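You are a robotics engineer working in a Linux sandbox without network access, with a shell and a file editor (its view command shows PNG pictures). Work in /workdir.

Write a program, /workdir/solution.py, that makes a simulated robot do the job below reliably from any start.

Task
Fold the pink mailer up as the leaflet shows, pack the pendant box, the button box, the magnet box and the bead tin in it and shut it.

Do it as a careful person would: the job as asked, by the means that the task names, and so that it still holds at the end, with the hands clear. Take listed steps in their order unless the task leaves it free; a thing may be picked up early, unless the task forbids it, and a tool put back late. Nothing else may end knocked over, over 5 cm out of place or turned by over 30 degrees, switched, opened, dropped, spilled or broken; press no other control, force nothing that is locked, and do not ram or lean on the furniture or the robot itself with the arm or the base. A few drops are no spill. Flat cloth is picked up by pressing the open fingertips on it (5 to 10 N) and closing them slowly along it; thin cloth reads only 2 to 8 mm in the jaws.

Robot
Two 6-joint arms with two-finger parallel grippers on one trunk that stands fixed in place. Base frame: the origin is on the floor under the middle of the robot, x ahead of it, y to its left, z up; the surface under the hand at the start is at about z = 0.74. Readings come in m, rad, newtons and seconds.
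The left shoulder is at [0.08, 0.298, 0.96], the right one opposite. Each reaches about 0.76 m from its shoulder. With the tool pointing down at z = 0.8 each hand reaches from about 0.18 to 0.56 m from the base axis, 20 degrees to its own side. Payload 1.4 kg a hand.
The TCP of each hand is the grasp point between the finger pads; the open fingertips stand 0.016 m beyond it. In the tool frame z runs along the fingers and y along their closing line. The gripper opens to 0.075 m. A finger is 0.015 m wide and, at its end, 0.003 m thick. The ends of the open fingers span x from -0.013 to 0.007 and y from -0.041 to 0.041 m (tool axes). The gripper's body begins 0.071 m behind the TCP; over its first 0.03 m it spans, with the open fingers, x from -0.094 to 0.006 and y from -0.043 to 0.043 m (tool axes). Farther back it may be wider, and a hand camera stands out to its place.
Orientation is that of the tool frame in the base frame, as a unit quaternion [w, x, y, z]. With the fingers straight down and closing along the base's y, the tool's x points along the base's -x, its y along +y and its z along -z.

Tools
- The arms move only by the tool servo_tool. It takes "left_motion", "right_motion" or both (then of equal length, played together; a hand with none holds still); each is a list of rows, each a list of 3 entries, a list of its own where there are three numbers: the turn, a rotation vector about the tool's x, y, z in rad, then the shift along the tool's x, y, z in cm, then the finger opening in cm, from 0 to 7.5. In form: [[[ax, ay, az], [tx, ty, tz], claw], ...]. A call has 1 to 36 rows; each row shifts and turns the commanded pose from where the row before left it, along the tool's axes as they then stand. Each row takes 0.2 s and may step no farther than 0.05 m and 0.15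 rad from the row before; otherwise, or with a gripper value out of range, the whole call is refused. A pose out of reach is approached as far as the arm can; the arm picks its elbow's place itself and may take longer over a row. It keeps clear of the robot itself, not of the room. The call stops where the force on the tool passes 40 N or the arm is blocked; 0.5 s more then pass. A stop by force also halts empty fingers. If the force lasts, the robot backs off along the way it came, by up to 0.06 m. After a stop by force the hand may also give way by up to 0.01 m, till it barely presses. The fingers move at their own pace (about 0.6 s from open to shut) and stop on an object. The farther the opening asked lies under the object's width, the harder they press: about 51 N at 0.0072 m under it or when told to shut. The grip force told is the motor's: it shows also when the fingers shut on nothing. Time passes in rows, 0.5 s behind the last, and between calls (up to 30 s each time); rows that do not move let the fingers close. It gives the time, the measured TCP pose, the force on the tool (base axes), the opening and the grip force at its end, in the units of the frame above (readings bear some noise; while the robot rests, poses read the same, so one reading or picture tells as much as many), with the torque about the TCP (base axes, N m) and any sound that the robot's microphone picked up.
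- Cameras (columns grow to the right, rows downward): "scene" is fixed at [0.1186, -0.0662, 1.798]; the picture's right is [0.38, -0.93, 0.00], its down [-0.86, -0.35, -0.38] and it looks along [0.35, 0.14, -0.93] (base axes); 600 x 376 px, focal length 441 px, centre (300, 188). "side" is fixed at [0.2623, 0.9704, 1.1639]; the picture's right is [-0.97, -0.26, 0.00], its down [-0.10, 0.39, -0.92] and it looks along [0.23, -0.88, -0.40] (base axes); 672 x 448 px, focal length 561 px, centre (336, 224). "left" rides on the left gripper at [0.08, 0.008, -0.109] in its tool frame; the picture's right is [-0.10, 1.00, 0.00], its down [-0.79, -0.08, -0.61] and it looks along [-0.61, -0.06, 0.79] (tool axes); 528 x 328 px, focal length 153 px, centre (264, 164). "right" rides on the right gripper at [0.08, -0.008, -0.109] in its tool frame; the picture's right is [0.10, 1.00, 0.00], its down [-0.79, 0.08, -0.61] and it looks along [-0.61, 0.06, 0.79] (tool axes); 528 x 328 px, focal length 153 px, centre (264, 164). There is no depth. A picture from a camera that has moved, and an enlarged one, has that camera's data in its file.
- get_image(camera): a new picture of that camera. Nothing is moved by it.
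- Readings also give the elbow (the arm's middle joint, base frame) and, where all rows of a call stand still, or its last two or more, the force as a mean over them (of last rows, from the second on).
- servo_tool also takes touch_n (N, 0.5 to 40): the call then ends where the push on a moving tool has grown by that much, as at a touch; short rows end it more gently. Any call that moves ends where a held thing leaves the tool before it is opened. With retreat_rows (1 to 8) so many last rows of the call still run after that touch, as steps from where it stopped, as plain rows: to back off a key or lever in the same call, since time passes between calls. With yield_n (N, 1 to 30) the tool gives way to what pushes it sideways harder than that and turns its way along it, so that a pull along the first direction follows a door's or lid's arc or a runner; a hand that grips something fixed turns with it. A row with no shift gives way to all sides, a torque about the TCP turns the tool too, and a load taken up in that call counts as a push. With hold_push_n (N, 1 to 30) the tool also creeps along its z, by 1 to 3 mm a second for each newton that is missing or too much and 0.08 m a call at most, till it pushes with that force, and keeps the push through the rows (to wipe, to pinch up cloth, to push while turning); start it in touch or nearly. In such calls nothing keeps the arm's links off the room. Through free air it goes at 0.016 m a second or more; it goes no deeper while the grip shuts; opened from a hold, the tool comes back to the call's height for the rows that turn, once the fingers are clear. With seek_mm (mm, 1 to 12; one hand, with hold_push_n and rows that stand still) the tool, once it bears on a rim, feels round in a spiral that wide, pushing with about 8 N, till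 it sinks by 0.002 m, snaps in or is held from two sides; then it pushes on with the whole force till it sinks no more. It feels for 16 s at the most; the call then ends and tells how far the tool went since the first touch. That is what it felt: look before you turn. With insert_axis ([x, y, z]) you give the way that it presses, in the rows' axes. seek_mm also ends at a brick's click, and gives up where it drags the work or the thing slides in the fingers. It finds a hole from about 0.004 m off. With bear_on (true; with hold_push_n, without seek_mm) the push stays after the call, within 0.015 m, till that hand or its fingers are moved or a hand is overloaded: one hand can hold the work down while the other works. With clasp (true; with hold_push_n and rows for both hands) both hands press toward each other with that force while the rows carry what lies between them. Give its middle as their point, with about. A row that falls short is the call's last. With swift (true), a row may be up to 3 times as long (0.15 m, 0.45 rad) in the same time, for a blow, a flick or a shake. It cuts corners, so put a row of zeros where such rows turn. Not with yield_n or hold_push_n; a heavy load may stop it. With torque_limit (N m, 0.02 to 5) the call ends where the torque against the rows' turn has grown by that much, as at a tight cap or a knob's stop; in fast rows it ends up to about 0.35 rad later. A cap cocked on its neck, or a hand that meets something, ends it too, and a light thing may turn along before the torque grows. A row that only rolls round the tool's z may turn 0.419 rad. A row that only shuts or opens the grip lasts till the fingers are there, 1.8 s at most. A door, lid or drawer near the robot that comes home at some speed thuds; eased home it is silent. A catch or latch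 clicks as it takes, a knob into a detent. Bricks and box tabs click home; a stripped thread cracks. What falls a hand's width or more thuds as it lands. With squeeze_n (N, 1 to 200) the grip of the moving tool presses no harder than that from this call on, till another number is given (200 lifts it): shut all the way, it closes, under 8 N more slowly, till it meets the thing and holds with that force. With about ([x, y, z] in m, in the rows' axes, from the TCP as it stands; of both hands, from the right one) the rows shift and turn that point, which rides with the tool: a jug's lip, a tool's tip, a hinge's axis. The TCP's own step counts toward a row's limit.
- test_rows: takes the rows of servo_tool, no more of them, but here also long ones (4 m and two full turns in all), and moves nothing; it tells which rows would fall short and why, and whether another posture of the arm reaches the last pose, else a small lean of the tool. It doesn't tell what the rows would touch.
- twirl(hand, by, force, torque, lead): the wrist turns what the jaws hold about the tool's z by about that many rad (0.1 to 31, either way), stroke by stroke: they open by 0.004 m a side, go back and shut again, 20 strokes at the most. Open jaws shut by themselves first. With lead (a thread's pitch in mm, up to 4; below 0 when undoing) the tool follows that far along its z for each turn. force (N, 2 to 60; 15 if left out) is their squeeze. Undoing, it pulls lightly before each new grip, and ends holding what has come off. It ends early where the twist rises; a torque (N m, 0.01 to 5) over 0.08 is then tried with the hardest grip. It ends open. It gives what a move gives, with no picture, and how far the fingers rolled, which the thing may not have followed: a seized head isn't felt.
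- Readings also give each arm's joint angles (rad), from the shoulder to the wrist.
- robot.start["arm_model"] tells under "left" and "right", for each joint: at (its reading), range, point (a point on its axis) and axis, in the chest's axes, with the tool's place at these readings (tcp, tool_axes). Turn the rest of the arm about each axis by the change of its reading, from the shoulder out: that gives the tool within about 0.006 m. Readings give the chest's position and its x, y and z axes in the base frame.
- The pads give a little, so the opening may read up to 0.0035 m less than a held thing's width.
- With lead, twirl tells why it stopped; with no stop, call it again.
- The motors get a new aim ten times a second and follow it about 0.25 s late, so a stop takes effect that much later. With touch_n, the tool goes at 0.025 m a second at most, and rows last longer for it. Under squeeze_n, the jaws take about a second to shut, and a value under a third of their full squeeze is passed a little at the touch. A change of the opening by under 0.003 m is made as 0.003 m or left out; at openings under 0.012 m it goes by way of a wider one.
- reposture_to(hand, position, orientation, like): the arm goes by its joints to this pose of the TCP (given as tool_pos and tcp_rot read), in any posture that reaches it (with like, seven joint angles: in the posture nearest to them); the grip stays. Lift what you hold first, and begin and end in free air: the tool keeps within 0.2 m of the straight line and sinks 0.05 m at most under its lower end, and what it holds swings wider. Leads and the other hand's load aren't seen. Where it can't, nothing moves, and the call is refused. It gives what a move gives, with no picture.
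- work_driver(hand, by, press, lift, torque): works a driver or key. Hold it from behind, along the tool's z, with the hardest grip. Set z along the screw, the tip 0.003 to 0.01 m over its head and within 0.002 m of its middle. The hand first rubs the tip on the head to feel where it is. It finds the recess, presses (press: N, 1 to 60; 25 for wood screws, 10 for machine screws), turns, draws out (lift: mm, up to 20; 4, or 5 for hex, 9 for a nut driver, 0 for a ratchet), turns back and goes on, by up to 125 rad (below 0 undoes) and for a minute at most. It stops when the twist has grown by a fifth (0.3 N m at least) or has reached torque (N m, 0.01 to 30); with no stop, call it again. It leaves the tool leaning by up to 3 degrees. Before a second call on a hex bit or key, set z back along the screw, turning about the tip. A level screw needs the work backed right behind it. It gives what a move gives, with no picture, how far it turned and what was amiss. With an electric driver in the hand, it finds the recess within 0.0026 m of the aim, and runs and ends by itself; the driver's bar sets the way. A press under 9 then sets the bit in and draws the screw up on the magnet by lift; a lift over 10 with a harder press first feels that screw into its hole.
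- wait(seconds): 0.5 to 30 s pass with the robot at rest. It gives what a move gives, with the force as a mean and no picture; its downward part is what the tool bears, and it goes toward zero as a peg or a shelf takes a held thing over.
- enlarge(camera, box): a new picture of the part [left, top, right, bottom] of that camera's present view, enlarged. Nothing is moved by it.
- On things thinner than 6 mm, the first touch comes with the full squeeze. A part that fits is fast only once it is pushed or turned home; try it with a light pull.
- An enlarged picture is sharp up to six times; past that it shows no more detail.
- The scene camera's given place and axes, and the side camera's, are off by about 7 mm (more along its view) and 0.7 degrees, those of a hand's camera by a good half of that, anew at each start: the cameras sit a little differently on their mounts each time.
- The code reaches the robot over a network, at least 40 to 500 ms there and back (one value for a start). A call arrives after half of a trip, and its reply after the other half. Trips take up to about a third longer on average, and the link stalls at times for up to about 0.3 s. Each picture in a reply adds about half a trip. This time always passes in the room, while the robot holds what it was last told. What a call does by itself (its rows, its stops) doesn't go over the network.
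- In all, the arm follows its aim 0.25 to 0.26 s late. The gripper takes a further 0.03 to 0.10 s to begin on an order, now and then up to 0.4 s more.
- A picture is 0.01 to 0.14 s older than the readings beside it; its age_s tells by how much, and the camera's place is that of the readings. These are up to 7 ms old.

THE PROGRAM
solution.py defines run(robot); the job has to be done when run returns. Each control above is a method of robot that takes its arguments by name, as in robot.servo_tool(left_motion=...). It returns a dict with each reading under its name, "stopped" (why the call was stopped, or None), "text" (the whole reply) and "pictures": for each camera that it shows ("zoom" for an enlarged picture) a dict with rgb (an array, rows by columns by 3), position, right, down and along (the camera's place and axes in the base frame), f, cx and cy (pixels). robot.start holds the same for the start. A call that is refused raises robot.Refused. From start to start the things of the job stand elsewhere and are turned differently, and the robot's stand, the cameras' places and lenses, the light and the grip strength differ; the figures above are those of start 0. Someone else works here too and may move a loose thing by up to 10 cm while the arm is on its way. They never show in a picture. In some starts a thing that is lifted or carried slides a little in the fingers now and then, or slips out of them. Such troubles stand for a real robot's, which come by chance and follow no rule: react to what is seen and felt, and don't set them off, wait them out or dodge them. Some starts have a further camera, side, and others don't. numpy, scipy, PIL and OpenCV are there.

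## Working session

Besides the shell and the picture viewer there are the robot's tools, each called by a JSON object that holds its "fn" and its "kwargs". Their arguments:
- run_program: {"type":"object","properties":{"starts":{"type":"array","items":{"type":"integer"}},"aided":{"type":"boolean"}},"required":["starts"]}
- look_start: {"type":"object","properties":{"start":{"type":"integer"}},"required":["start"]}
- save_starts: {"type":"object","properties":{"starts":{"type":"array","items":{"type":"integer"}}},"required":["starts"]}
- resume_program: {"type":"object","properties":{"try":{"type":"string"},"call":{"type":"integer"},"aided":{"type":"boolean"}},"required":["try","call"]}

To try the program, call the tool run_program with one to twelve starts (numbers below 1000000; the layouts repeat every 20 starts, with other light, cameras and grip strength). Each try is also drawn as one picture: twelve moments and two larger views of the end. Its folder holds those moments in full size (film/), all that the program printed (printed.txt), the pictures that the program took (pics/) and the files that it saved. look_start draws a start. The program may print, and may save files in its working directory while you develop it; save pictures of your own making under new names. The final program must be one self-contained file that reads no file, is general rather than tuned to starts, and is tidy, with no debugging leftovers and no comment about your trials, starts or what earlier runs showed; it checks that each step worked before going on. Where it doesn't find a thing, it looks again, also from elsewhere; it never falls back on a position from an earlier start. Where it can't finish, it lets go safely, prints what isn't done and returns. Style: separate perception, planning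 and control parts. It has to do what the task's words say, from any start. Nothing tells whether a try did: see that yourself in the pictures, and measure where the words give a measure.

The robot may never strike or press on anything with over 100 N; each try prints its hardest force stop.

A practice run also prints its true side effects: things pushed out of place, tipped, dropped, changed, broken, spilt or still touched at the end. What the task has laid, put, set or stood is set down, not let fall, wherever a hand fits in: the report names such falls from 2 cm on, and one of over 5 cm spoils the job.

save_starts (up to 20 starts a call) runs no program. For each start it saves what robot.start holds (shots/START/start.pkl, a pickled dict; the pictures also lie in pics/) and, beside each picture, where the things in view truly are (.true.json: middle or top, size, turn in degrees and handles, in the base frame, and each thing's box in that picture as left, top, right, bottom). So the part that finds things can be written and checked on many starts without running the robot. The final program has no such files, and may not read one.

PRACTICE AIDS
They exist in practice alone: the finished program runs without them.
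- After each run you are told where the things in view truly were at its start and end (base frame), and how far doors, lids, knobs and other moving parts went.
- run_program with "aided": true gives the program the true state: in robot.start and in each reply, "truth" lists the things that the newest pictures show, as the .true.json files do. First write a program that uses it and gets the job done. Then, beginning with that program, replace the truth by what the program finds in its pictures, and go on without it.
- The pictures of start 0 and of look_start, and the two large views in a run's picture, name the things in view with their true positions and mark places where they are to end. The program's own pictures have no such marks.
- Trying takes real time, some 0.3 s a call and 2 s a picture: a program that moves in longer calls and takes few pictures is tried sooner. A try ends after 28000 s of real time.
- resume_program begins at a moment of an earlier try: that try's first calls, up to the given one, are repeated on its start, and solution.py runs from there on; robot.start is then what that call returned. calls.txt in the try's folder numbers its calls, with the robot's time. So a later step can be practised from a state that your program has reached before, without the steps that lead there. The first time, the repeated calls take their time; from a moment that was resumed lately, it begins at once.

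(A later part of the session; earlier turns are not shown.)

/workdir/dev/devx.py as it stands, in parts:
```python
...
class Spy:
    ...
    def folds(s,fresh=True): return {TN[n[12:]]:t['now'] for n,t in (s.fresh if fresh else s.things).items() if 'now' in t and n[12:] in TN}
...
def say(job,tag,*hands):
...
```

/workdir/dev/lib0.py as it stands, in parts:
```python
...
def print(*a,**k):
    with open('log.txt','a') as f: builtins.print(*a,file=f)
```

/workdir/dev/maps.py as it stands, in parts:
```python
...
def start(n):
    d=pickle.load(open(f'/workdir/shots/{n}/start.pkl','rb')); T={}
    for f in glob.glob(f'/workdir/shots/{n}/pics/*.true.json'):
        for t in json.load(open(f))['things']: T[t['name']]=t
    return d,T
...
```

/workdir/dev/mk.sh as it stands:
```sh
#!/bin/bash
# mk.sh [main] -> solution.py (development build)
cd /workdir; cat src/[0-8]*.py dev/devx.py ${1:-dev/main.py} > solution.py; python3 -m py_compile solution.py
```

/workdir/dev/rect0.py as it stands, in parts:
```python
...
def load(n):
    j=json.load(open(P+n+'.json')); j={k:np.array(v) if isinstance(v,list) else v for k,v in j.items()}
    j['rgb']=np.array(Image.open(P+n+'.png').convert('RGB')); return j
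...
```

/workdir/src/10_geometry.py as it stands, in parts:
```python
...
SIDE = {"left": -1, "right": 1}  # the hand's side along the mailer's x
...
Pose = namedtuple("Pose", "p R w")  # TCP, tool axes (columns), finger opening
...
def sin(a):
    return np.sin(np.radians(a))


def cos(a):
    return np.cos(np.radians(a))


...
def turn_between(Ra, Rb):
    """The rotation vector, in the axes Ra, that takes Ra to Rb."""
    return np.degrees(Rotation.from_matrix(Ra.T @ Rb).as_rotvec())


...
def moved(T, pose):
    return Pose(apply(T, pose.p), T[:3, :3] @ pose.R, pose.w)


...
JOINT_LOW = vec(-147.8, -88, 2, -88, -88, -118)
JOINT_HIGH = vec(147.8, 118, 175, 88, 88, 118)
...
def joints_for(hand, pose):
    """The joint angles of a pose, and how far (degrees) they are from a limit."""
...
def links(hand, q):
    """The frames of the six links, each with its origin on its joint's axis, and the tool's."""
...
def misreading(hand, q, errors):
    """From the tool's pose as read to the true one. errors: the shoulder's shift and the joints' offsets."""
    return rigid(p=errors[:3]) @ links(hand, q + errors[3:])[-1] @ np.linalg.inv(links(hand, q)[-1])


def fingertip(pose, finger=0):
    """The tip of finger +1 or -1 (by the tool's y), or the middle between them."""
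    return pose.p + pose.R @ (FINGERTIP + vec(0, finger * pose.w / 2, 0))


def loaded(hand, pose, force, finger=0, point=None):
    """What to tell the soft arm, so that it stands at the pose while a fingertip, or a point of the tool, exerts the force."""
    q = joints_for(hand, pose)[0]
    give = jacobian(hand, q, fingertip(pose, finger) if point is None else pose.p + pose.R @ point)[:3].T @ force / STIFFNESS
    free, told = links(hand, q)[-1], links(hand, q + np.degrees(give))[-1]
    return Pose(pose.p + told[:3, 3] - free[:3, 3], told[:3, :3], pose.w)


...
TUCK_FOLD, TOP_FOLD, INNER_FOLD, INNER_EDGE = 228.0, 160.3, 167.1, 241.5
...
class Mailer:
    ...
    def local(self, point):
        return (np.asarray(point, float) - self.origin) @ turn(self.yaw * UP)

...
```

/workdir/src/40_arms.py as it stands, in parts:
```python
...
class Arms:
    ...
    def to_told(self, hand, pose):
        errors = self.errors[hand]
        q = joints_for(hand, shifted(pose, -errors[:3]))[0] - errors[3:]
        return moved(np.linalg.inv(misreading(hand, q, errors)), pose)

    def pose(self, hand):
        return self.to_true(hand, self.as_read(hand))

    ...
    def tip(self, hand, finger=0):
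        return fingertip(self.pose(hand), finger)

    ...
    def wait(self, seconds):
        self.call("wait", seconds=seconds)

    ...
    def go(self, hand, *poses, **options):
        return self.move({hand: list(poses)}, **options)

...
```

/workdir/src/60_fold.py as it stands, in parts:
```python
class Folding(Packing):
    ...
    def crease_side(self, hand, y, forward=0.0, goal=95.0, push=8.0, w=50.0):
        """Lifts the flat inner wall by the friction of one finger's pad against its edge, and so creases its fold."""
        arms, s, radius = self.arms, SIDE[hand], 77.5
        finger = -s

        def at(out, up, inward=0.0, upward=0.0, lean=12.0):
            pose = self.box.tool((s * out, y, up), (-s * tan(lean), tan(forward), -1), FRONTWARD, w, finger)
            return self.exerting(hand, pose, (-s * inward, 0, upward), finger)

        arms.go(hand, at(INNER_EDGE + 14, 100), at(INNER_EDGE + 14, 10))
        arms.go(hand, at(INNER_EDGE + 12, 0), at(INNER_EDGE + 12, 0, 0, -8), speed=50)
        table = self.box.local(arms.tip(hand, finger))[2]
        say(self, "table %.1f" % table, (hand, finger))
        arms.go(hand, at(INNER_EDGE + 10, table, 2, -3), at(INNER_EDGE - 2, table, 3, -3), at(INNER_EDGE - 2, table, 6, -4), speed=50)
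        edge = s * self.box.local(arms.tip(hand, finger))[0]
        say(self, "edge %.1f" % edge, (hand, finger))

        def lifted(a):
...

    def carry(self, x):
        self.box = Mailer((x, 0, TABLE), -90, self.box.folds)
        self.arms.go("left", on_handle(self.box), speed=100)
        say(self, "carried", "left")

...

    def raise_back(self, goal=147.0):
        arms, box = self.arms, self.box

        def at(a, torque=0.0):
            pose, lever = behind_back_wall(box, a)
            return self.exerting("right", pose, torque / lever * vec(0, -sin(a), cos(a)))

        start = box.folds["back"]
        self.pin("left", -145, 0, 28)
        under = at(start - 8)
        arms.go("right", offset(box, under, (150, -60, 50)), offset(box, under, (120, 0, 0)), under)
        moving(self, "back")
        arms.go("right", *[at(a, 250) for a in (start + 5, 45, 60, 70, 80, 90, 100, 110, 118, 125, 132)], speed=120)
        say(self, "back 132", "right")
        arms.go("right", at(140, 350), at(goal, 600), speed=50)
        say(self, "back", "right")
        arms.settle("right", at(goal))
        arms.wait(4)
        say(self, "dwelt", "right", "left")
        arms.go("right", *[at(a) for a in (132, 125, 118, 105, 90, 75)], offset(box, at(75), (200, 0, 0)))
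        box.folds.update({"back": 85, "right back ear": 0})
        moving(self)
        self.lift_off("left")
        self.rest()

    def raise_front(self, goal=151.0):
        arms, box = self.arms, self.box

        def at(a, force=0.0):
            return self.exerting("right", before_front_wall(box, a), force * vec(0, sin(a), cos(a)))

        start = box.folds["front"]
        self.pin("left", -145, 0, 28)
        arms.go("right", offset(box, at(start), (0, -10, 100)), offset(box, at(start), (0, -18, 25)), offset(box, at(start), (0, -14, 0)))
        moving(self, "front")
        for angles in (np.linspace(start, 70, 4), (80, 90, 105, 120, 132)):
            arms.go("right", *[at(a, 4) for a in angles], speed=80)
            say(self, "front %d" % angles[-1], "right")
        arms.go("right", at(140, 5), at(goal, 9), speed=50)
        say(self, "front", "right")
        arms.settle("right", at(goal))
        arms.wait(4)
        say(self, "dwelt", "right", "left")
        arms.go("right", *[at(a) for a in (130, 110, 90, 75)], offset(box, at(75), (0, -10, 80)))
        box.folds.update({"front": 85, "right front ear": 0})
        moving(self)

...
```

```bash
cd /workdir; for s in 11; do echo "## $s"; sed -n '/checkpoint crease/,/checkpoint llock/p' runs/058_start$s/log.txt | cut -c1-190; done; for s in 3 6; do echo "## $s"; sed -n '/checkpoint crease/,/checkpoint lside/p' runs/058_start$s/log.txt | grep -E "BW=|edge|lift|LBE=" | cut -c1-170; done
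```

```text
## 11
== checkpoint crease call 94 t109
96 t115 pin |r 22,20,2 lag 9,5,-16 F 3,1,27 | 
98 t120 table 1.7 |l -253,18,2 lag -2,8,-5 F 0,1,8 w50 | 
99 t121 edge 237.8 |l -238,20,3 lag 13,7,1 F -6,-2,0 w51 | 
100 t124 lift 30 |l -226,21,42 lag 37,14,1 F -11,-2,4 w51 | LI=17 LT=13
101 t125 lift 42 |l -217,21,55 lag 26,12,-1 F -8,1,4 w51 |r 22,20,2 lag 9,5,-16 F 4,0,26 | LI=30
103 t129 creased |l -152,21,80 lag 0,3,-2 F -2,0,0 w50 | LI=87 LT=12
   see 109 (304,7,-87.1) sc 0.79 miss [ 0.1 -0. ] 0.0 LT=7/-1 LI=37/46
== checkpoint back call 109 t135
111 t142 gripped |l -200,21,40 lag -2,3,-4 F 1,-1,0 w2 |box 2,-1,2 +0 t0 | LI=44 LT=-1
113 t147 astride |l -175,24,165 lag 3,0,0 F -1,1,0 w2 |r 90,88,29 lag -3,0,1 F 2,3,-2 w50 |box 4,1,62 +0 t18 | LI=41 RO=4 LO=3 RT=2 RI=2
116 t153 ear held |l -198,22,41 lag -4,2,-5 F 2,0,1 w2 |r 93,89,20 lag 1,-1,-3 F -2,0,-1 w3 |box 6,2,6 +0 t2 | RBE=42 RO=-1
118 t160 back creased |l -198,21,40 lag -4,3,-4 F 1,-1,0 w2 |r 93,53,43 lag 2,0,-3 F 0,1,1 w3 |box 5,-4,3 -1 t2 | BW=62 LO=0
122 t166 carried |l -200,20,40 lag -2,4,-3 F 0,-1,2 w2 |box 3,-2,2 -0 t0 | RBE=22
   see 128 (351,-4,-90.6) sc 0.22 miss [-2.5 -4.8] 0.5 BW=39/26 LT=7/0 LI=38/42 RBE=15/22
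== checkpoint back2 call 128 t171
130 t178 pin |l -145,-4,2 lag -25,7,-20 F -5,1,25 |box -2,-8,1 +0 t0 | LT=1 BW=26
132 t187 back 132 |r -8,1,57 lag 2,2,-6 F 1,-2,3 |box -2,-7,2 +0 t0 | BW=132 RBE=1
133 t189 back |r -8,-8,46 lag 8,-7,-16 F 3,8,10 |box -2,-7,1 +0 t0 | BW=141 LBE=-7 RBE=-5
136 t195 dwelt |r -8,-9,41 lag 4,7,-17 F 3,0,8 |l -145,-4,2 lag -25,7,-20 F -4,0,25 |box -2,-7,1 +0 t0 | BW=145 LBE=-19 RBE=-20
   see 142 (342,-2,-90.5) sc 0.82 miss [ 0.7 -0.2] 0.4 BW=84/83 LBE=0/-6 LT=7/1 LI=36/42
== checkpoint front call 142 t204
144 t210 gripped |l -199,22,38 lag -4,2,-3 F 0,0,0 w2 |box 2,-1,2 -1 t1 | LBE=-6 BW=83
145 t212 carried |l -202,22,38 lag -1,2,-3 F 0,-2,1 w2 |box -2,0,2 -0 t1 | 
147 t218 astride |l -175,24,165 lag 1,0,-1 F 0,0,-1 w2 |r 91,-98,30 lag -3,0,0 F 1,0,-2 w50 |box 7,-1,66 -0 t19 | LI=38 RO=3 LO=2
150 t223 ear held |l -202,22,40 lag -1,2,-5 F 0,-1,0 w2 |r 93,-98,20 lag 1,0,-4 F -1,0,1 w2 |box 0,-2,2 -0 t0 | RFE=44 RO=-1
152 t231 front creased |l -201,22,40 lag -2,2,-5 F 0,0,0 w2 |r 96,-55,51 lag -1,-1,-2 F -1,-1,1 w2 |box 0,1,3 +1 t1 | RBE=-2 FW=62
   see 161 (444,0,-90.2) sc 0.76 miss [0.3 0.4] 0.1 FW=33/33 BW=83/83 LBE=0/-6 LT=7/0 LI=31/39 RFE=23/23
== checkpoint rcrease call 161 t241
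163 t248 pin |l -16,-23,1 lag -25,-26,-24 F -5,-1,27 | FW=33 RFE=23
165 t252 table 0.6 |r 255,-25,1 lag 0,-5,-5 F 0,0,12 w49 | 
166 t254 edge 236.5 |r 236,-25,2 lag -14,-1,0 F 5,-1,4 w50 | 
167 t256 lift 30 |r 223,-25,41 lag -39,4,2 F 11,1,4 w51 | RI=18 RT=14
168 t257 lift 42 |r 215,-25,54 lag -26,3,0 F 6,0,3 w50 |l -16,-23,1 lag -25,-26,-24 F -5,0,25 | RI=31
170 t262 creased |r 157,-25,77 lag -7,0,-1 F 0,2,0 w50 | RI=80 RO=3
   see 176 (442,-1,-90.1) sc 0.76 miss [0.4 0.8] 0.0 FW=33/33 BW=82/82 LBE=0/-6 LT=7/0 LI=31/39 RT=7/0 RI=35/42
== checkpoint front2 call 176 t267
178 t274 pin |l -144,-4,1 lag -25,6,-24 F -1,2,23 | LO=-0 RI=42
180 t279 front 70 |r -47,-70,56 lag -1,8,6 F 0,-2,-3 |box 0,2,2 +0 t1 | FW=69
181 t281 front 132 |r -45,-14,53 lag 1,7,0 F 2,-4,2 |box 0,2,4 +0 t2 | LO=2 FW=128 LFE=-2 RFE=9
182 t282 front |r -41,-2,41 lag 3,5,-11 F 0,-10,16 |box 1,4,1 +1 t0 | LO=-0 FW=140 LFE=-5 RFE=-2
185 t289 dwelt |r -43,6,34 lag -3,0,-9 F 1,-6,9 |l -144,-2,1 lag -26,4,-24 F -2,0,22 |box 1,10,1 +3 t0 | FW=148 LFE=-28 BW=81 RFE=-28
   see 191 (452,-2,-87.4) sc 0.57 miss [ 0.2 -0.9] 0.3 FW=79/86 BW=82/81 LFE=0/-11 LBE=0/-6 LT=7/1 LI=32/39 RFE=0/-5 RT=7/1 RI=35/42
== checkpoint lears call 191 t295
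193 t301 gripped |r 65,-54,45 lag -3,1,0 F 0,-1,1 w2 | RFE=-5 FW=87 RO=0 RT=1
195 t307 pushed to 105 |l -73,15,23 lag 1,3,0 F -1,1,-2 |box -1,-3,1 +0 t0 | LBE=103 LFE=-11
198 t312 dwelt |l -77,19,20 lag 0,3,-2 F -1,0,1 |r 65,-55,45 lag -3,3,0 F 0,0,2 w2 |box 0,-3,1 +0 t0 | LBE=99
201 t321 pushed to 150 |l -47,33,25 lag -1,5,-2 F -2,-2,2 | LBE=144 BW=70
203 t326 dwelt |l -52,31,18 lag -1,6,-3 F 0,-1,0 |r 65,-53,45 lag -3,1,0 F 0,1,-1 w2 | LBE=141
206 t333 pushed to 150 |l -51,-36,25 lag 2,-4,-2 F -1,2,1 |box 3,4,1 -1 t0 | LFE=165 RFE=-3 LBE=81
209 t340 dwelt |l -51,-34,23 lag -1,-2,-2 F 0,0,1 |r 66,-52,45 lag -4,0,0 F 2,0,0 w2 |box 2,3,1 -1 t0 | LFE=161
   see 214 (453,-3,-87.8) sc 0.63 miss [1.2 1.4] -0.3 FW=79/88 BW=72/71 LFE=93/93 LBE=83/81 LT=7/1 LI=32/39 RT=7/1 RI=35/42
216 t350 gripped |l -80,32,62 lag 1,3,-3 F 0,-3,1 |box 0,0,2 +1 t0 | LBE=89 LFE=93
219 t353 upright |l -80,17,51 lag 0,3,-5 F -1,-3,4 |r 65,-51,45 lag -3,-2,-1 F 0,0,0 w2 |box 0,3,2 -0 t0 | BW=91
   see 225 (455,-2,-87.7) sc 0.62 miss [0.7 0.3] -0.3 FW=79/87 BW=84/83 LBE=90/81 LT=7/1 LI=32/39 RT=7/1 RI=35/42
== checkpoint lside call 225 t358
228 t366 gripped |l -202,-14,35 lag -2,2,-1 F 0,1,0 w2 | LT=-1 LO=2 BW=82
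230 t373 outer creased |l -91,-14,135 lag 5,4,-3 F -2,-1,1 w2 |r 64,-55,46 lag -6,1,0 F 1,-1,0 w2 | LI=23 LO=77
233 t378 let go |l -170,-28,190 lag 0,1,-1 F 0,-1,-2 w36 | LI=36 BW=80
235 t382 scoop |l -122,-13,43 lag -2,2,-5 F 0,1,1 w62 |r 63,-54,47 lag -6,1,0 F 0,1,0 w2 |box -1,-1,2 -0 t1 | LT=2 LI=51 LBE=86
236 t385 scooped |l -83,0,60 lag 10,4,4 F -4,-2,1 w68 |r 59,-53,47 lag -10,2,2 F 3,2,1 w2 |box -3,3,3 -1 t1 | LI=81 LT=9 LO=90 LBE=91 BW=78
   [238] stopped in row 2 (left hand): the held thing left the tool; the commanded pose is now the measured one
239 t390 rolled |l -73,14,28 lag -2,-1,-3 F 0,-2,5 w15 |r 65,-53,46 lag -4,-5,0 F 2,1,0 w2 |box 3,4,2 -1 t0 | LI=122 LFE=90 LT=51
== checkpoint llock call 239 t390
## 3
93 t98 edge 237.5 |l -238,23,2 lag 14,3,1 F -5,0,5 w50 | 
94 t100 lift 30 |l -227,24,40 lag 40,10,3 F -10,0,2 w51 | LI=15 LT=13
95 t101 lift 42 |l -218,24,52 lag 28,7,1 F -7,-1,2 w50 |r 19,24,2 lag 12,1,-17 F 6,0,29 | LI=28
112 t134 back creased |l -204,25,39 lag 1,-1,-3 F 1,0,1 w2 |r 89,57,44 lag 6,-3,-5 F -1,1,2 w3 |box -1,-5,2 -1 t1 | LI=40 BW=61 LO=0
   see 122 (345,2,-90.3) sc 0.68 miss [-1.  -0.5] -0.3 BW=27/26 LT=7/1 LI=32/40 RBE=19/22
124 t150 pin |l -149,-1,2 lag -21,4,-19 F -3,1,27 | BW=26
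126 t159 back 132 |r -12,12,54 lag 6,-9,-4 F 2,1,3 |box -1,-1,3 -0 t1 | LT=2 BW=133 LID=2 RBE=5
127 t160 back |r -11,3,43 lag 12,-18,-13 F 7,10,14 | BW=141 LBE=-7 RBE=-6
130 t167 dwelt |r -11,-2,38 lag 14,-19,-9 F 2,5,8 |l -148,-1,2 lag -21,4,-20 F -4,1,27 | BW=149 LBE=-28 RBE=-29
   see 136 (343,1,-90.7) sc 0.66 miss [-0.4 -0.3] 0.1 BW=86/85 LBE=0/-12 LT=7/1 LI=32/40 RBE=0/-6
138 t181 gripped |l -205,23,37 lag 0,1,-1 F 1,0,1 w2 | LT=-0 LBE=-12 RBE=-6
139 t182 carried |l -205,22,37 lag 1,2,-1 F 0,-4,2 w2 |box -2,-5,2 -1 t0 | BW=84
   see 155 (444,2,-90.3) sc 0.77 miss [-0.2  0.5] -0.3 FW=32/32 BW=84/84 LBE=0/-12 LT=7/-0 LI=29/40 RFE=22/23 RBE=0/-6
160 t221 edge 245.7 |r 246,-21,2 lag -22,-4,2 F 9,-2,10 w51 | 
161 t223 lift 30 |r 226,-20,38 lag -32,-1,5 F 8,1,2 w51 | RI=14 RT=13
162 t224 lift 42 |r 219,-20,52 lag -20,-2,2 F 8,-2,3 w51 |l -21,-21,-3 lag -19,-28,-20 F -6,0,30 | RI=25 RT=15
   see 170 (444,2,-90.3) sc 0.77 miss [-0.7  0.5] -0.3 FW=32/32 BW=84/83 LBE=0/-12 LT=7/-0 LI=29/40 RBE=0/-6 RT=7/0 RI=30/37
   see 185 (456,1,-86.5) sc 0.67 miss [-0.4  0.5] -0.1 FW=86/86 BW=84/83 LFE=0/-10 LBE=0/-12 LT=7/1 LI=31/39 RFE=0/-4 RBE=-7/-6 RT=7/1 RI=30/37
187 t263 gripped |r 63,-49,45 lag -1,-4,0 F 0,-1,0 w2 |box 0,2,1 -0 t0 | RFE=-4 FW=88 RO=0 RT=1 BW=82
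189 t269 pushed to 105 |l -77,18,19 lag 4,0,3 F -2,2,0 |box 0,-2,1 -0 t0 | LBE=96 LFE=-10
193 t280 pushed to 150 |l -51,36,21 lag 4,2,1 F 0,0,2 | LBE=146 BW=71
195 t286 dwelt |l -51,31,17 lag 3,2,1 F -1,0,1 |r 63,-53,45 lag -1,-4,0 F 0,0,1 w2 | LBE=143
198 t293 pushed to 150 |l -52,-33,20 lag 2,-6,1 F 0,2,1 |box 2,3,2 -1 t0 | LFE=161 LBE=82
   see 205 (460,1,-87.0) sc 0.78 miss [0.3 0. ] -0.6 BW=73/72 LFE=91/92 LBE=84/82 LT=7/1 LI=31/39 RT=7/1 RI=30/37
207 t307 gripped |l -79,35,59 lag -1,-1,0 F 0,1,0 w2 | LBE=89 LFE=92
209 t309 upright |l -80,17,50 lag -1,-3,1 F 3,2,-1 w2 |r 63,-52,45 lag -1,-4,0 F 1,0,0 w2 | BW=90
   see 215 (459,2,-86.7) sc 0.77 miss [ 0.7 -0.1] 0.1 BW=87/85 LBE=90/82 LT=7/1 LI=31/39 RT=7/1 RI=30/37
## 6
115 t174 edge 237.2 |l -237,22,2 lag 13,3,1 F -5,1,5 w50 | 
116 t177 lift 30 |l -226,23,39 lag 38,10,3 F -13,-1,4 w51 | LI=16 LT=13
117 t179 lift 42 |l -216,23,53 lag 24,7,1 F -5,1,4 w51 |r 22,24,2 lag 11,1,-16 F 7,2,30 | LI=32
134 t221 back creased |l -200,21,40 lag -3,3,-3 F 0,-1,0 w2 |r 89,61,49 lag 6,-7,-9 F 1,-1,5 w4 |box 2,-4,1 -1 t0 | RBE=43 BW=58 LO=1
   see 144 (342,-1,-90.4) sc 0.71 miss [0.  0.2] -0.1 BW=23/24 LT=7/1 LI=34/43 RBE=21/23
146 t244 pin |l -147,-2,2 lag -23,6,-19 F -2,0,26 | BW=24
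148 t255 back 132 |r -9,12,53 lag 3,-9,-3 F 1,-1,3 |box 0,0,4 -0 t1 | LT=2 BW=131 LBE=-2 LID=2 RBE=7
149 t256 back |r -9,4,42 lag 10,-19,-11 F 3,9,11 | BW=140 LBE=-6 RBE=-4
152 t264 dwelt |r -9,-2,37 lag 8,-21,-5 F 3,6,7 |l -146,-2,2 lag -23,6,-20 F -2,1,25 |box 0,-2,1 -1 t0 | BW=147 LBE=-26 RBE=-26
   see 158 (339,-2,-91.2) sc 0.78 miss [ 0.6 -0.1] -0.3 BW=86/86 LBE=0/-10 LT=7/1 LI=35/43 RBE=0/-4
160 t282 gripped |l -202,23,38 lag -1,1,-1 F 1,0,1 w2 | LT=0 LBE=-10 BW=85
   see 177 (442,1,-89.9) sc 0.77 miss [1.3 0.5] -0.6 FW=31/31 BW=84/84 LBE=0/-10 LT=7/0 LI=34/42 RFE=22/21 RBE=0/-4
179 t328 pin |l -18,-22,-2 lag -22,-27,-22 F -5,-1,26 |box 1,0,1 -1 t0 | FW=31 BW=84 RFE=21
182 t335 edge 238.3 |r 238,-19,2 lag -15,-7,1 F 6,-1,10 w50 |box 1,0,1 -1 t0 | 
183 t337 lift 30 |r 225,-16,39 lag -39,-4,5 F 11,0,3 w51 |box 1,0,1 -1 t0 | RI=14 RT=13
184 t339 lift 42 |r 218,-16,53 lag -27,-5,1 F 6,-2,3 w51 |l -18,-22,-2 lag -23,-27,-22 F -6,1,26 |box 1,0,1 -1 t0 | RI=26
   see 192 (442,1,-89.8) sc 0.79 miss [0.9 0.7] -0.7 FW=32/31 BW=84/83 LBE=0/-10 LT=7/0 LI=34/42 RBE=0/-4 RT=5/-2 RI=-1/7
   see 207 (459,0,-84.5) sc 0.57 miss [1.5 0.5] -1.0 FW=70/88 BW=84/83 LFE=0/-12 LBE=0/-10 LT=7/1 LI=35/42 RFE=0/-6 RBE=-4/-4 RT=5/1 RI=-1/7
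211 t400 pushed to 105 |l -74,16,20 lag 2,2,3 F -1,1,0 | LBE=100 LFE=-12
213 t404 dwelt |l -76,18,20 lag 1,2,2 F -1,-1,0 |r 64,-54,46 lag -2,-4,-2 F 1,-1,2 w2 | LBE=97 BW=82
216 t414 pushed to 150 |l -49,34,21 lag 1,4,1 F -2,-2,1 |box 1,3,2 -1 t0 | LBE=143 BW=73 LT=0
218 t421 dwelt |l -52,32,17 lag 1,4,1 F 0,0,1 |r 64,-53,46 lag -2,-5,-2 F 0,0,1 w2 |box 2,2,1 -1 t0 | LBE=140
221 t429 pushed to 150 |l -54,-36,26 lag 4,-9,-1 F -2,3,2 |box 7,7,1 -1 t0 | LFE=166 RFE=-4 LBE=81
   see 228 (468,-2,-84.5) sc 0.57 miss [2.  1.5] -0.1 FW=70/87 BW=74/74 LFE=95/101 LBE=82/81 LT=7/0 LI=35/42 RFE=0/-4 RT=5/1 RI=-1/7
230 t449 gripped |l -79,32,59 lag -1,1,-1 F 0,-1,1 w2 |box 1,2,1 -0 t0 | LBE=89 LFE=101
231 t450 upright |l -79,17,51 lag -1,0,0 F 2,1,0 w2 |r 63,-54,46 lag -4,-7,-2 F 0,1,1 w2 |box 1,2,1 -0 t0 | BW=92
   see 237 (468,-1,-84.5) sc 0.57 miss [1.3 0.6] -0.0 FW=70/87 BW=86/86 LFE=95/101 LBE=90/81 LT=7/0 LI=35/42 RFE=0/-4 RT=5/1 RI=-1/7
```

```bash
cd /workdir
grep -A1 "^184 t339" runs/058_start6/log.txt | cut -c1-150; python3 - <<'E'
import pickle,numpy as np,glob
d=pickle.load(open('/workdir/shots/0/start.pkl','rb'))
print([np.round(np.degrees(j['range']),1).tolist() for j in d['arm_model']['left']['joints']] if 'joints' in d['arm_model']['left'] else d['arm_model']['left'].keys())
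E
ls runs/05[0-8]*/see_*.pkl | wc -l; ls runs/04*/see_*.pkl | wc -l; cat dev/e4.py
```

```text
184 t339 lift 42 |r 218,-16,53 lag -27,-5,1 F 6,-2,3 w51 |l -18,-22,-2 lag -23,-27,-22 F -6,1,26 |box 1,0,1 -1 t0 | RI=26
186 t344 creased |r 153,-20,78 lag -1,-5,-1 F 0,-1,0 w50 |box 1,0,1 -1 t0 | RT=-2
dict_keys(['at', 'range', 'point', 'axis', 'slides', 'tcp', 'tool_axes'])
179
55
def run(robot):
    g=Rig(robot); D=pickle.load(open('/workdir/dev/or_in.pkl','rb')); out=[]
    for R,o in D:
        try: r=g.call('reposture_to',hand='right',position=R[0].tolist(),orientation=Rot.from_matrix(R[1]).as_quat()[[3,0,1,2]].tolist())
        except robot.Refused as e: continue
        g.sync('right'); g.go('right',R); R=g.pose('right')+(R[2],)
        for L,hi in o:
            ds=[.25,hi]+list(hi-.002*np.arange(1,35))
            seq=[g.cmd['left']]+[(L[0]+[0,d,0],L[1]) for d in ds]
            rows=[[Rot.from_matrix(a[1].T@b[1]).as_rotvec().tolist(),(100*a[1].T@(b[0]-a[0])).tolist(),float(L[2]*100)] for a,b in zip(seq,seq[1:])]
            try: t=robot.test_rows(left_motion=rows)['text']
            except robot.Refused as e: t='REF '+str(e)
            out.append((L,R,ds,t))
        pickle.dump(out,open('out.pkl','wb'))
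```

```bash
cd /workdir; python3 - <<'E'
import pickle,numpy as np,glob
d=pickle.load(open('/workdir/shots/0/start.pkl','rb'))
print(np.round(np.degrees(d['arm_model']['left']['range']),1).tolist())
def sub(p,a,b):
    s=open(p).read(); assert s.count(a)==1,(p,a,s.count(a)); open(p,'w').write(s.replace(a,b))
sub('src/10_geometry.py','''def loaded(hand''','''def within_joints(hand, pose, margin=4.0):
    """The pose, turned about its fingertip as far as the wrist's joints need."""
    q, low, high = joints_for(hand, pose)[0], JOINT_LOW + (0, 0, 0, margin, margin, margin), JOINT_HIGH - (0, 0, 0, margin, margin, margin)
    if ((low < q) & (q < high))[3:].all():
        return pose

    def reached(q):
        tool = links(hand, q)[-1]
        return Pose(tool[:3, 3], tool[:3, :3], pose.w)

    def misses(q):
        return np.r_[10 * (fingertip(reached(q)) - fingertip(pose)), turn_between(pose.R, reached(q).R)]

    return reached(optimize.least_squares(misses, np.clip(q, low + 0.1, high - 0.1), bounds=(low, high), xtol=1e-4).x)


def loaded(hand''')
sub('src/40_arms.py','''        return moved(np.linalg.inv(misreading(hand, q, errors)), pose)''','''        return within_joints(hand, moved(np.linalg.inv(misreading(hand, q, errors)), pose))''')
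s=open('src/60_fold.py').read(); i=s.index('        arms.go(hand, at(INNER_EDGE + 14, 100)'); j=s.index('    def carry(')
s=s[:i]+'''        arms.go(hand, at(INNER_EDGE + 10, 100), at(INNER_EDGE + 10, 10))
        arms.go(hand, at(INNER_EDGE + 9, 0), at(INNER_EDGE + 9, 0, 0, -7), speed=50)
        table = self.box.local(arms.tip(hand, finger))[2]
        say(self, "table %.1f" % table, (hand, finger))
        arms.go(hand, at(INNER_EDGE + 7, table, 2, -2), at(edge, table, 3, -3), at(edge, table, push, -4), speed=50)
        say(self, "edge", (hand, finger))

        def lifted(a):
            """From 40 degrees on, the finger slips down behind the wall."""
            along, across = np.interp(a, (0, 15, 35, 45, 60, 95), (push, 14, 14, 8, 3, 0)), 1.8 * min(1, a / 20)
            r = np.interp(a, (38, 48, 62, 95), (radius, 73, 65, 60))
            return at(edge - radius + r * cos(a) + np.interp(a, (40, 95), (0, 7)), table + r * sin(a),
                      along * cos(a) + across * sin(a), across * cos(a) - along * sin(a), np.interp(a, (0, 25, 36, 55, 95), (12, 2, 2, 20, 24)))

        arms.go(hand, at(edge, table, push, -2), *[lifted(a) for a in (2, 5, 10, 20, 30)], speed=70)
        say(self, "lift 30", (hand, finger))
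        for a in (42, 52, 62):
            arms.go(hand, lifted(a - 5), lifted(a), speed=60)
            say(self, "lift %d" % a, (hand, finger))
        arms.go(hand, *[lifted(a) for a in np.linspace(70, goal, 4)], speed=80)
        arms.wait(2)
        say(self, "creased", (hand, finger))
        arms.go(hand, at(225, 65, lean=24), at(245, 85, lean=22), at(255, 130, lean=20))
        self.box.folds.update({hand + " top": 1, hand + " inner": 42})

'''+s[j:]
s=s.replace('arms, s, radius = self.arms, SIDE[hand], 77.5','arms, s, radius, edge = self.arms, SIDE[hand], 77.5, INNER_EDGE - 4')
s=s.replace('def raise_back(self, goal=147.0)','def raise_back(self, goal=159.0)').replace('''arms.go("right", at(140, 350), at(goal, 600), speed=50)''','''arms.go("right", at(140, 350), at(150, 500), at(goal, 600), speed=40)''')
s=s.replace('''box.folds.update({"back": 85, "right back ear": 0})''','''box.folds.update({"back": 93, "left back ear": -15, "right back ear": -10})''').replace('''box.folds.update({"front": 85, "right front ear": 0})''','''box.folds.update({"front": 86, "left front ear": -11, "right front ear": -5})''')
open('src/60_fold.py','w').write(s)
E
dev/mk.sh; cat dev/dry.py | head -80
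```

```text
[[-148.0, 173.0], [-88.0, 118.0], [0.0, 0.0], [2.0, 175.0], [-88.0, 88.0], [2.0, 178.0], [-118.0, 118.0]]
"""dry.py x y yaw [from] : runs solution.py on an ideal robot and reports reach / clearance problems"""
import os,sys; os.environ['DRY']='1'
sys.path[:0]=['/workdir','/workdir/dev']
import numpy as np, cv2, builtins
import card as C, model as M, solution as S
from scipy.spatial.transform import Rotation as Rot
KEY={'front':'FW','back':'BW','lid':'L','tuck':'TF'}
for h in S.HANDS:
    k=h[0].upper(); KEY.update({h+' front ear':k+'FE',h+' back ear':k+'BE',h+' wing':k+'LW',h+' outer':k+'OW',h+' top':k+'WT',h+' inner':k+'IW'})
def F_of(job):
    box=job.box; t=job.__dict__.get('tipped',0); f=dict(box.folds)
    T0=box.frame()@S.nudge(S.vec(0,0,0,0,t,0),S.vec(241,0,0)); T0[:3,3]/=1000
    return C.frames({KEY[n]:v for n,v in f.items()},T0)
def below(names): return [KEY[n] for n in KEY if any(m==n or m in (S.PANELS[n].parent,S.PANELS[S.PANELS[n].parent].parent,'back'*(n=='tuck' or 'wing' in n)) for m in names)]
def report(P,job):
    out={}; B={}; F=F_of(job); skip=below(job.__dict__.get('moving',()))
    for h,p in P.items():
        q,m=S.joints_for(h,p); B[h]=M.bodies(h,np.radians(q),p.w/1000)
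        out[h[0]+' ik']=(m-6,'%.0f J%d'%(m,np.argmin(np.minimum(q-S.JOINT_LOW,S.JOINT_HIGH-q))+1))
        lo=C.lowest([b for b in B[h] if b[0] not in('f+','f-')]); out[h[0]+' low']=((lo[0]-.74)*1000-25,'%.0f %s'%((lo[0]-.74)*1000,lo[1]))
        pts=np.vstack([M.ap(T,s.P) for k,s,T in B[h] if k not in('upper',)]); d=np.maximum(pts[:,0]-.13,np.maximum(.80-pts[:,2],pts[:,2]-.87)).min()*1000
        out[h[0]+' stand']=(d-50,'%.0f'%d)
        for n,v in C.clear(B[h],F).items():
            if n in skip or (v[1] in('f+','f-') and np.abs(F[n][2,2])>.99): continue
            out['%s %s'%(h[0],n)]=(v[0]*1000-5,'%.0f %s'%(v[0]*1000,v[1]))
    d=M.dist(B['left'],B['right']); out['gap']=(d[0]*1000-15,'%.0f %s %s'%(d[0]*1000,d[1],d[2]))
    return out
class Fake:
    class Refused(Exception): pass
    def __init__(s,x,y,yaw):
        s.P={'left':S.Pose(S.vec(290,269,951),S.TOOL_DOWN,75.),'right':S.Pose(S.vec(303,-385,950),S.TOOL_DOWN,75.)}; s.t=0; s.job=None; s.shots=[]; s.on=True
        s.start=s.reply(); s.start['truth']=[dict(name='pink mailer',centre=[x,y,.741],yaw=yaw,tilt=0)]; s.start['pictures']={}
    def reply(s,stopped=None):
        r=dict(time=s.t,text='heard: click',stopped=stopped)
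        for h,p in s.P.items():
            x,y,z,w=Rot.from_matrix(p.R).as_quat(); low=min(S.fingertip(p,f)[2] for f in(1,-1))
            r.update({h+'_tool_pos':(p.p+S.UP*max(0,740-low))/1000,h+'_tcp_rot':[w,x,y,z],h+'_grip_width':p.w/1000,h+'_contact_force':[0,0,0]})
        return r
    def wait(s,seconds): s.t+=seconds; return s.reply()
    def real(s): return {h:p._replace(p=p.p+S.UP*max(0,740-min(S.fingertip(p,f)[2] for f in(1,-1)))) for h,p in s.P.items()}
    def servo_tool(s,left_motion=None,right_motion=None,touch_n=None,**k):
        mo={h:m for h,m in(('left',left_motion),('right',right_motion)) if m}; n=len(next(iter(mo.values()))); worst={}; stopped=None; s.t+=.8
        for i in range(n):
            s.t+=.2
            for h,m in mo.items():
                p=s.P[h]; p=S.Pose(p.p+p.R@np.array(m[i][1])*10,p.R@S.turn(np.degrees(m[i][0])),m[i][2]*10)
                low=min(S.fingertip(p,f)[2] for f in(1,-1))
                if touch_n and low<741.5: p=p._replace(p=p.p+S.UP*(741.5-low)); stopped='row %d'%(i+1)
                s.P[h]=p
            if s.on and (i%2==1 or i==n-1 or stopped):
                for key,v in report(s.real(),s.job).items():
                    if v[0]<0 and v[0]<worst.get(key,(0,))[0]: worst[key]=(v[0],v[1]+'@%d/%d'%(i+1,n))
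            if stopped: break
        seen=s.__dict__.setdefault('seen',{}); worst={k:v for k,v in worst.items() if v[0]<seen.get(k,3)-3}; seen.update({k:v[0] for k,v in worst.items()})
        if worst:
            f=sys._getframe()
            while f and (f.f_code.co_name in('servo_tool','f','call','play','move','go','shift','touch_down','settle')): f=f.f_back
            builtins.print('  !%s:%d'%(f.f_code.co_name,f.f_lineno),'; '.join('%s %s'%(k,v[1]) for k,v in worst.items()))
        return s.reply(stopped)
    def snap(s,job):
        if s.on: s.shots.append(({h:(p.p/1000,p.R,p.w/1000) for h,p in s.real().items()},F_of(job)))
if __name__=='__main__':
    x,y,yaw=map(float,sys.argv[1:4]); r=Fake(x,y,yaw); only=sys.argv[4].split(',') if len(sys.argv)>4 else None
    S.say=lambda *a:None; S.snap=lambda job,*a,**k:r.snap(job)
    def ck(job,tag):
        job.moving=()
        r.on=only is None or tag in only; r.seen={}
        if r.on: builtins.print('==',tag,'t%.0f'%r.t)
    S.checkpoint=ck
    class E:
        def __init__(s,a): pass
        def find_flat(s,box=None): return box
        def follow(s,box,*a,**k): return box
    S.Eyes=E; init=S.Job.__init__
    def new(self,*a): init(self,*a); r.job=self; self.box=S.Mailer((x,y,740),yaw)
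    S.Job.__init__=new
    S.log=lambda *a:None; S.run(r); builtins.print('time',round(r.t))
    if len(sys.argv)>5:
        im=[C.views(P,F,sys.argv[5],W=330,H=270) for P,F in r.shots]; k=max(1,4//len(sys.argv[5]))
        im+=[im[0]*0]*(-len(im)%k); cv2.imwrite('/workdir/pics/m.png',np.vstack([np.hstack(im[i:i+k]) for i in range(0,len(im),k)]))
```

```bash
cd /workdir && wc -l src/*.py dev/*.py && cat dev/main.py && cat dev/stop dev/from 2>/dev/null; ls runs | tail -12
```

```text
    10 src/00_head.py
   271 src/10_geometry.py
   311 src/20_vision.py
    76 src/25_table.py
    82 src/30_eyes.py
   276 src/35_plan.py
   122 src/40_arms.py
    70 src/50_moves.py
   165 src/55_pack.py
   249 src/60_fold.py
    70 src/70_close.py
    32 src/80_job.py
    13 dev/an_or.py
    79 dev/card.py
    31 dev/chk.py
   126 dev/devx.py
    80 dev/dry.py
    27 dev/e1.py
    19 dev/e2.py
    14 dev/e3.py
    14 dev/e4.py
    22 dev/gen_or.py
    18 dev/geom.py
    12 dev/it.py
    14 dev/kin0.py
   133 dev/lib0.py
    42 dev/main.py
    20 dev/maps.py
    80 dev/model.py
    18 dev/mont.py
   302 dev/old_fold.py
     9 dev/ov.py
    13 dev/p1.py
    30 dev/rect0.py
    13 dev/t1.py
    24 dev/t2.py
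    23 dev/t3.py
    22 dev/t4.py
    43 dev/t5.py
    21 dev/x1.py
    23 dev/x2.py
    59 dev/x3.py
    15 dev/x4.py
  3093 total
def run(robot):
    job,at=begin(robot)
    flat={'left':(-148,-35),'right':(148,-35)}
    def cal():
        job.survey(); log(job.arms.errors)
    def mid(x,flat_=False):
        def f():
            job.slide(vec(x,0,740),-90,flat); job.rest()
            if flat_: job.box=job.eyes.find_flat(job.box)
            else: job.look()
        return f
    def crease():
        job.pin('right',20,22,16,0,(-4,0,-26)); job.crease_side('left',22); job.lift_off('right'); job.rest(); job.look(left_top=3,left_inner=12,left_outer=3)
    H=dict(left_top=2,left_inner=8)
    def backear():
        job.grip('left',on_handle(job.box)); job.crease_by_ear('back',65); job.carry(345); job.let_go('left'); job.rest(); job.look(back=10,right_back_ear=10,**H)
    def back(): job.raise_back(); job.look(back=6,lid=4,tuck=4,**H)
    def frontear(): job.grip('left',on_handle(job.box)); job.carry(445); job.crease_by_ear('front',66); job.let_go('left'); job.rest(); job.look(front=10,back=3,right_front_ear=10,**H)
    def front(): job.raise_front(); job.lift_off('left'); job.rest(); job.look(front=6,back=4,lid=2,right_back_ear=10,**H)
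    def rcrease():
        job.pin('left',-15,-12,18,20,(4,0,-26)); job.crease_side('right',-22,16); job.lift_off('left'); job.rest(); job.look(right_inner=12,right_top=3,right_outer=3,back=3,front=3)
    def lears():
        job.hold('right'); job.start_back_ear('left'); job.fold_ear('left','back'); job.fold_ear('left','front'); job.rest('left'); job.box.folds['back']=72
        job.look(back=10,left_front_ear=10,left_back_ear=10); job.right_back_wall('left'); job.let_go('left'); job.box.folds['back']=86; job.rest('left'); job.look(back=5)
    def rears():
        job.start_back_ear('right'); job.fold_ear('right','back'); job.fold_ear('right','front'); job.rest('right'); job.look(front=5,back=5,right_front_ear=10,right_back_ear=10)
    def side(h):
        def f():
            job.lock_side(h)
            if h=='left': job.hold(h); job.let_go('right'); job.box.folds.update({'back':84}); job.rest('right')
            else: job.let_go(h,depth=55); job.rest(h)
            job.look(front=3,back=8)
        return f
    def pack(): job.move_box(415); job.let_go('left'); job.rest(); job.look(back=5,lid=2,tuck=2)
    def rwing(): job.grip('left',on_tuck(job.box,'left'),50,45); job.fold_wing('right')
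    def lwing():
        job.grip('right',on_tuck(job.box,'right'),50,45); job.let_go('left'); job.fold_wing('left'); job.rest('left'); job.look(back=3,lid=3,tuck=3,left_wing=10,right_wing=10)
    def tuck(): job.press_rim('left'); job.fold_tuck('right'); job.look(back=6,lid=6,tuck=10)
    def shut(): job.shut_lid('right'); job.arms.wait(5); job.look(back=5,lid=8,front=3); snap(job,(0,0,60),250)
    stages(job,at,[('cal',cal),('clear',job.clear_table),('place',job.place_blank),('crease',crease),('back',backear),('back2',back),('front',frontear),('rcrease',rcrease),('front2',front),('lears',lears),
        ('lside',lambda:job.roll_side('left')),('llock',side('left')),('rears',rears),('rside',lambda:job.roll_side('right')),
        ('rlock',side('right')),('move',pack),('pack',job.pack),('rwing',rwing),('lwing',lwing),('tuck',tuck),('shut',shut),('end',None)])
end
053 shut
057_start14
057_start19
057_start2
057_start4
057_start6
057_start9
058_start10
058_start11
058_start16
058_start2
058_start3
058_start6
```

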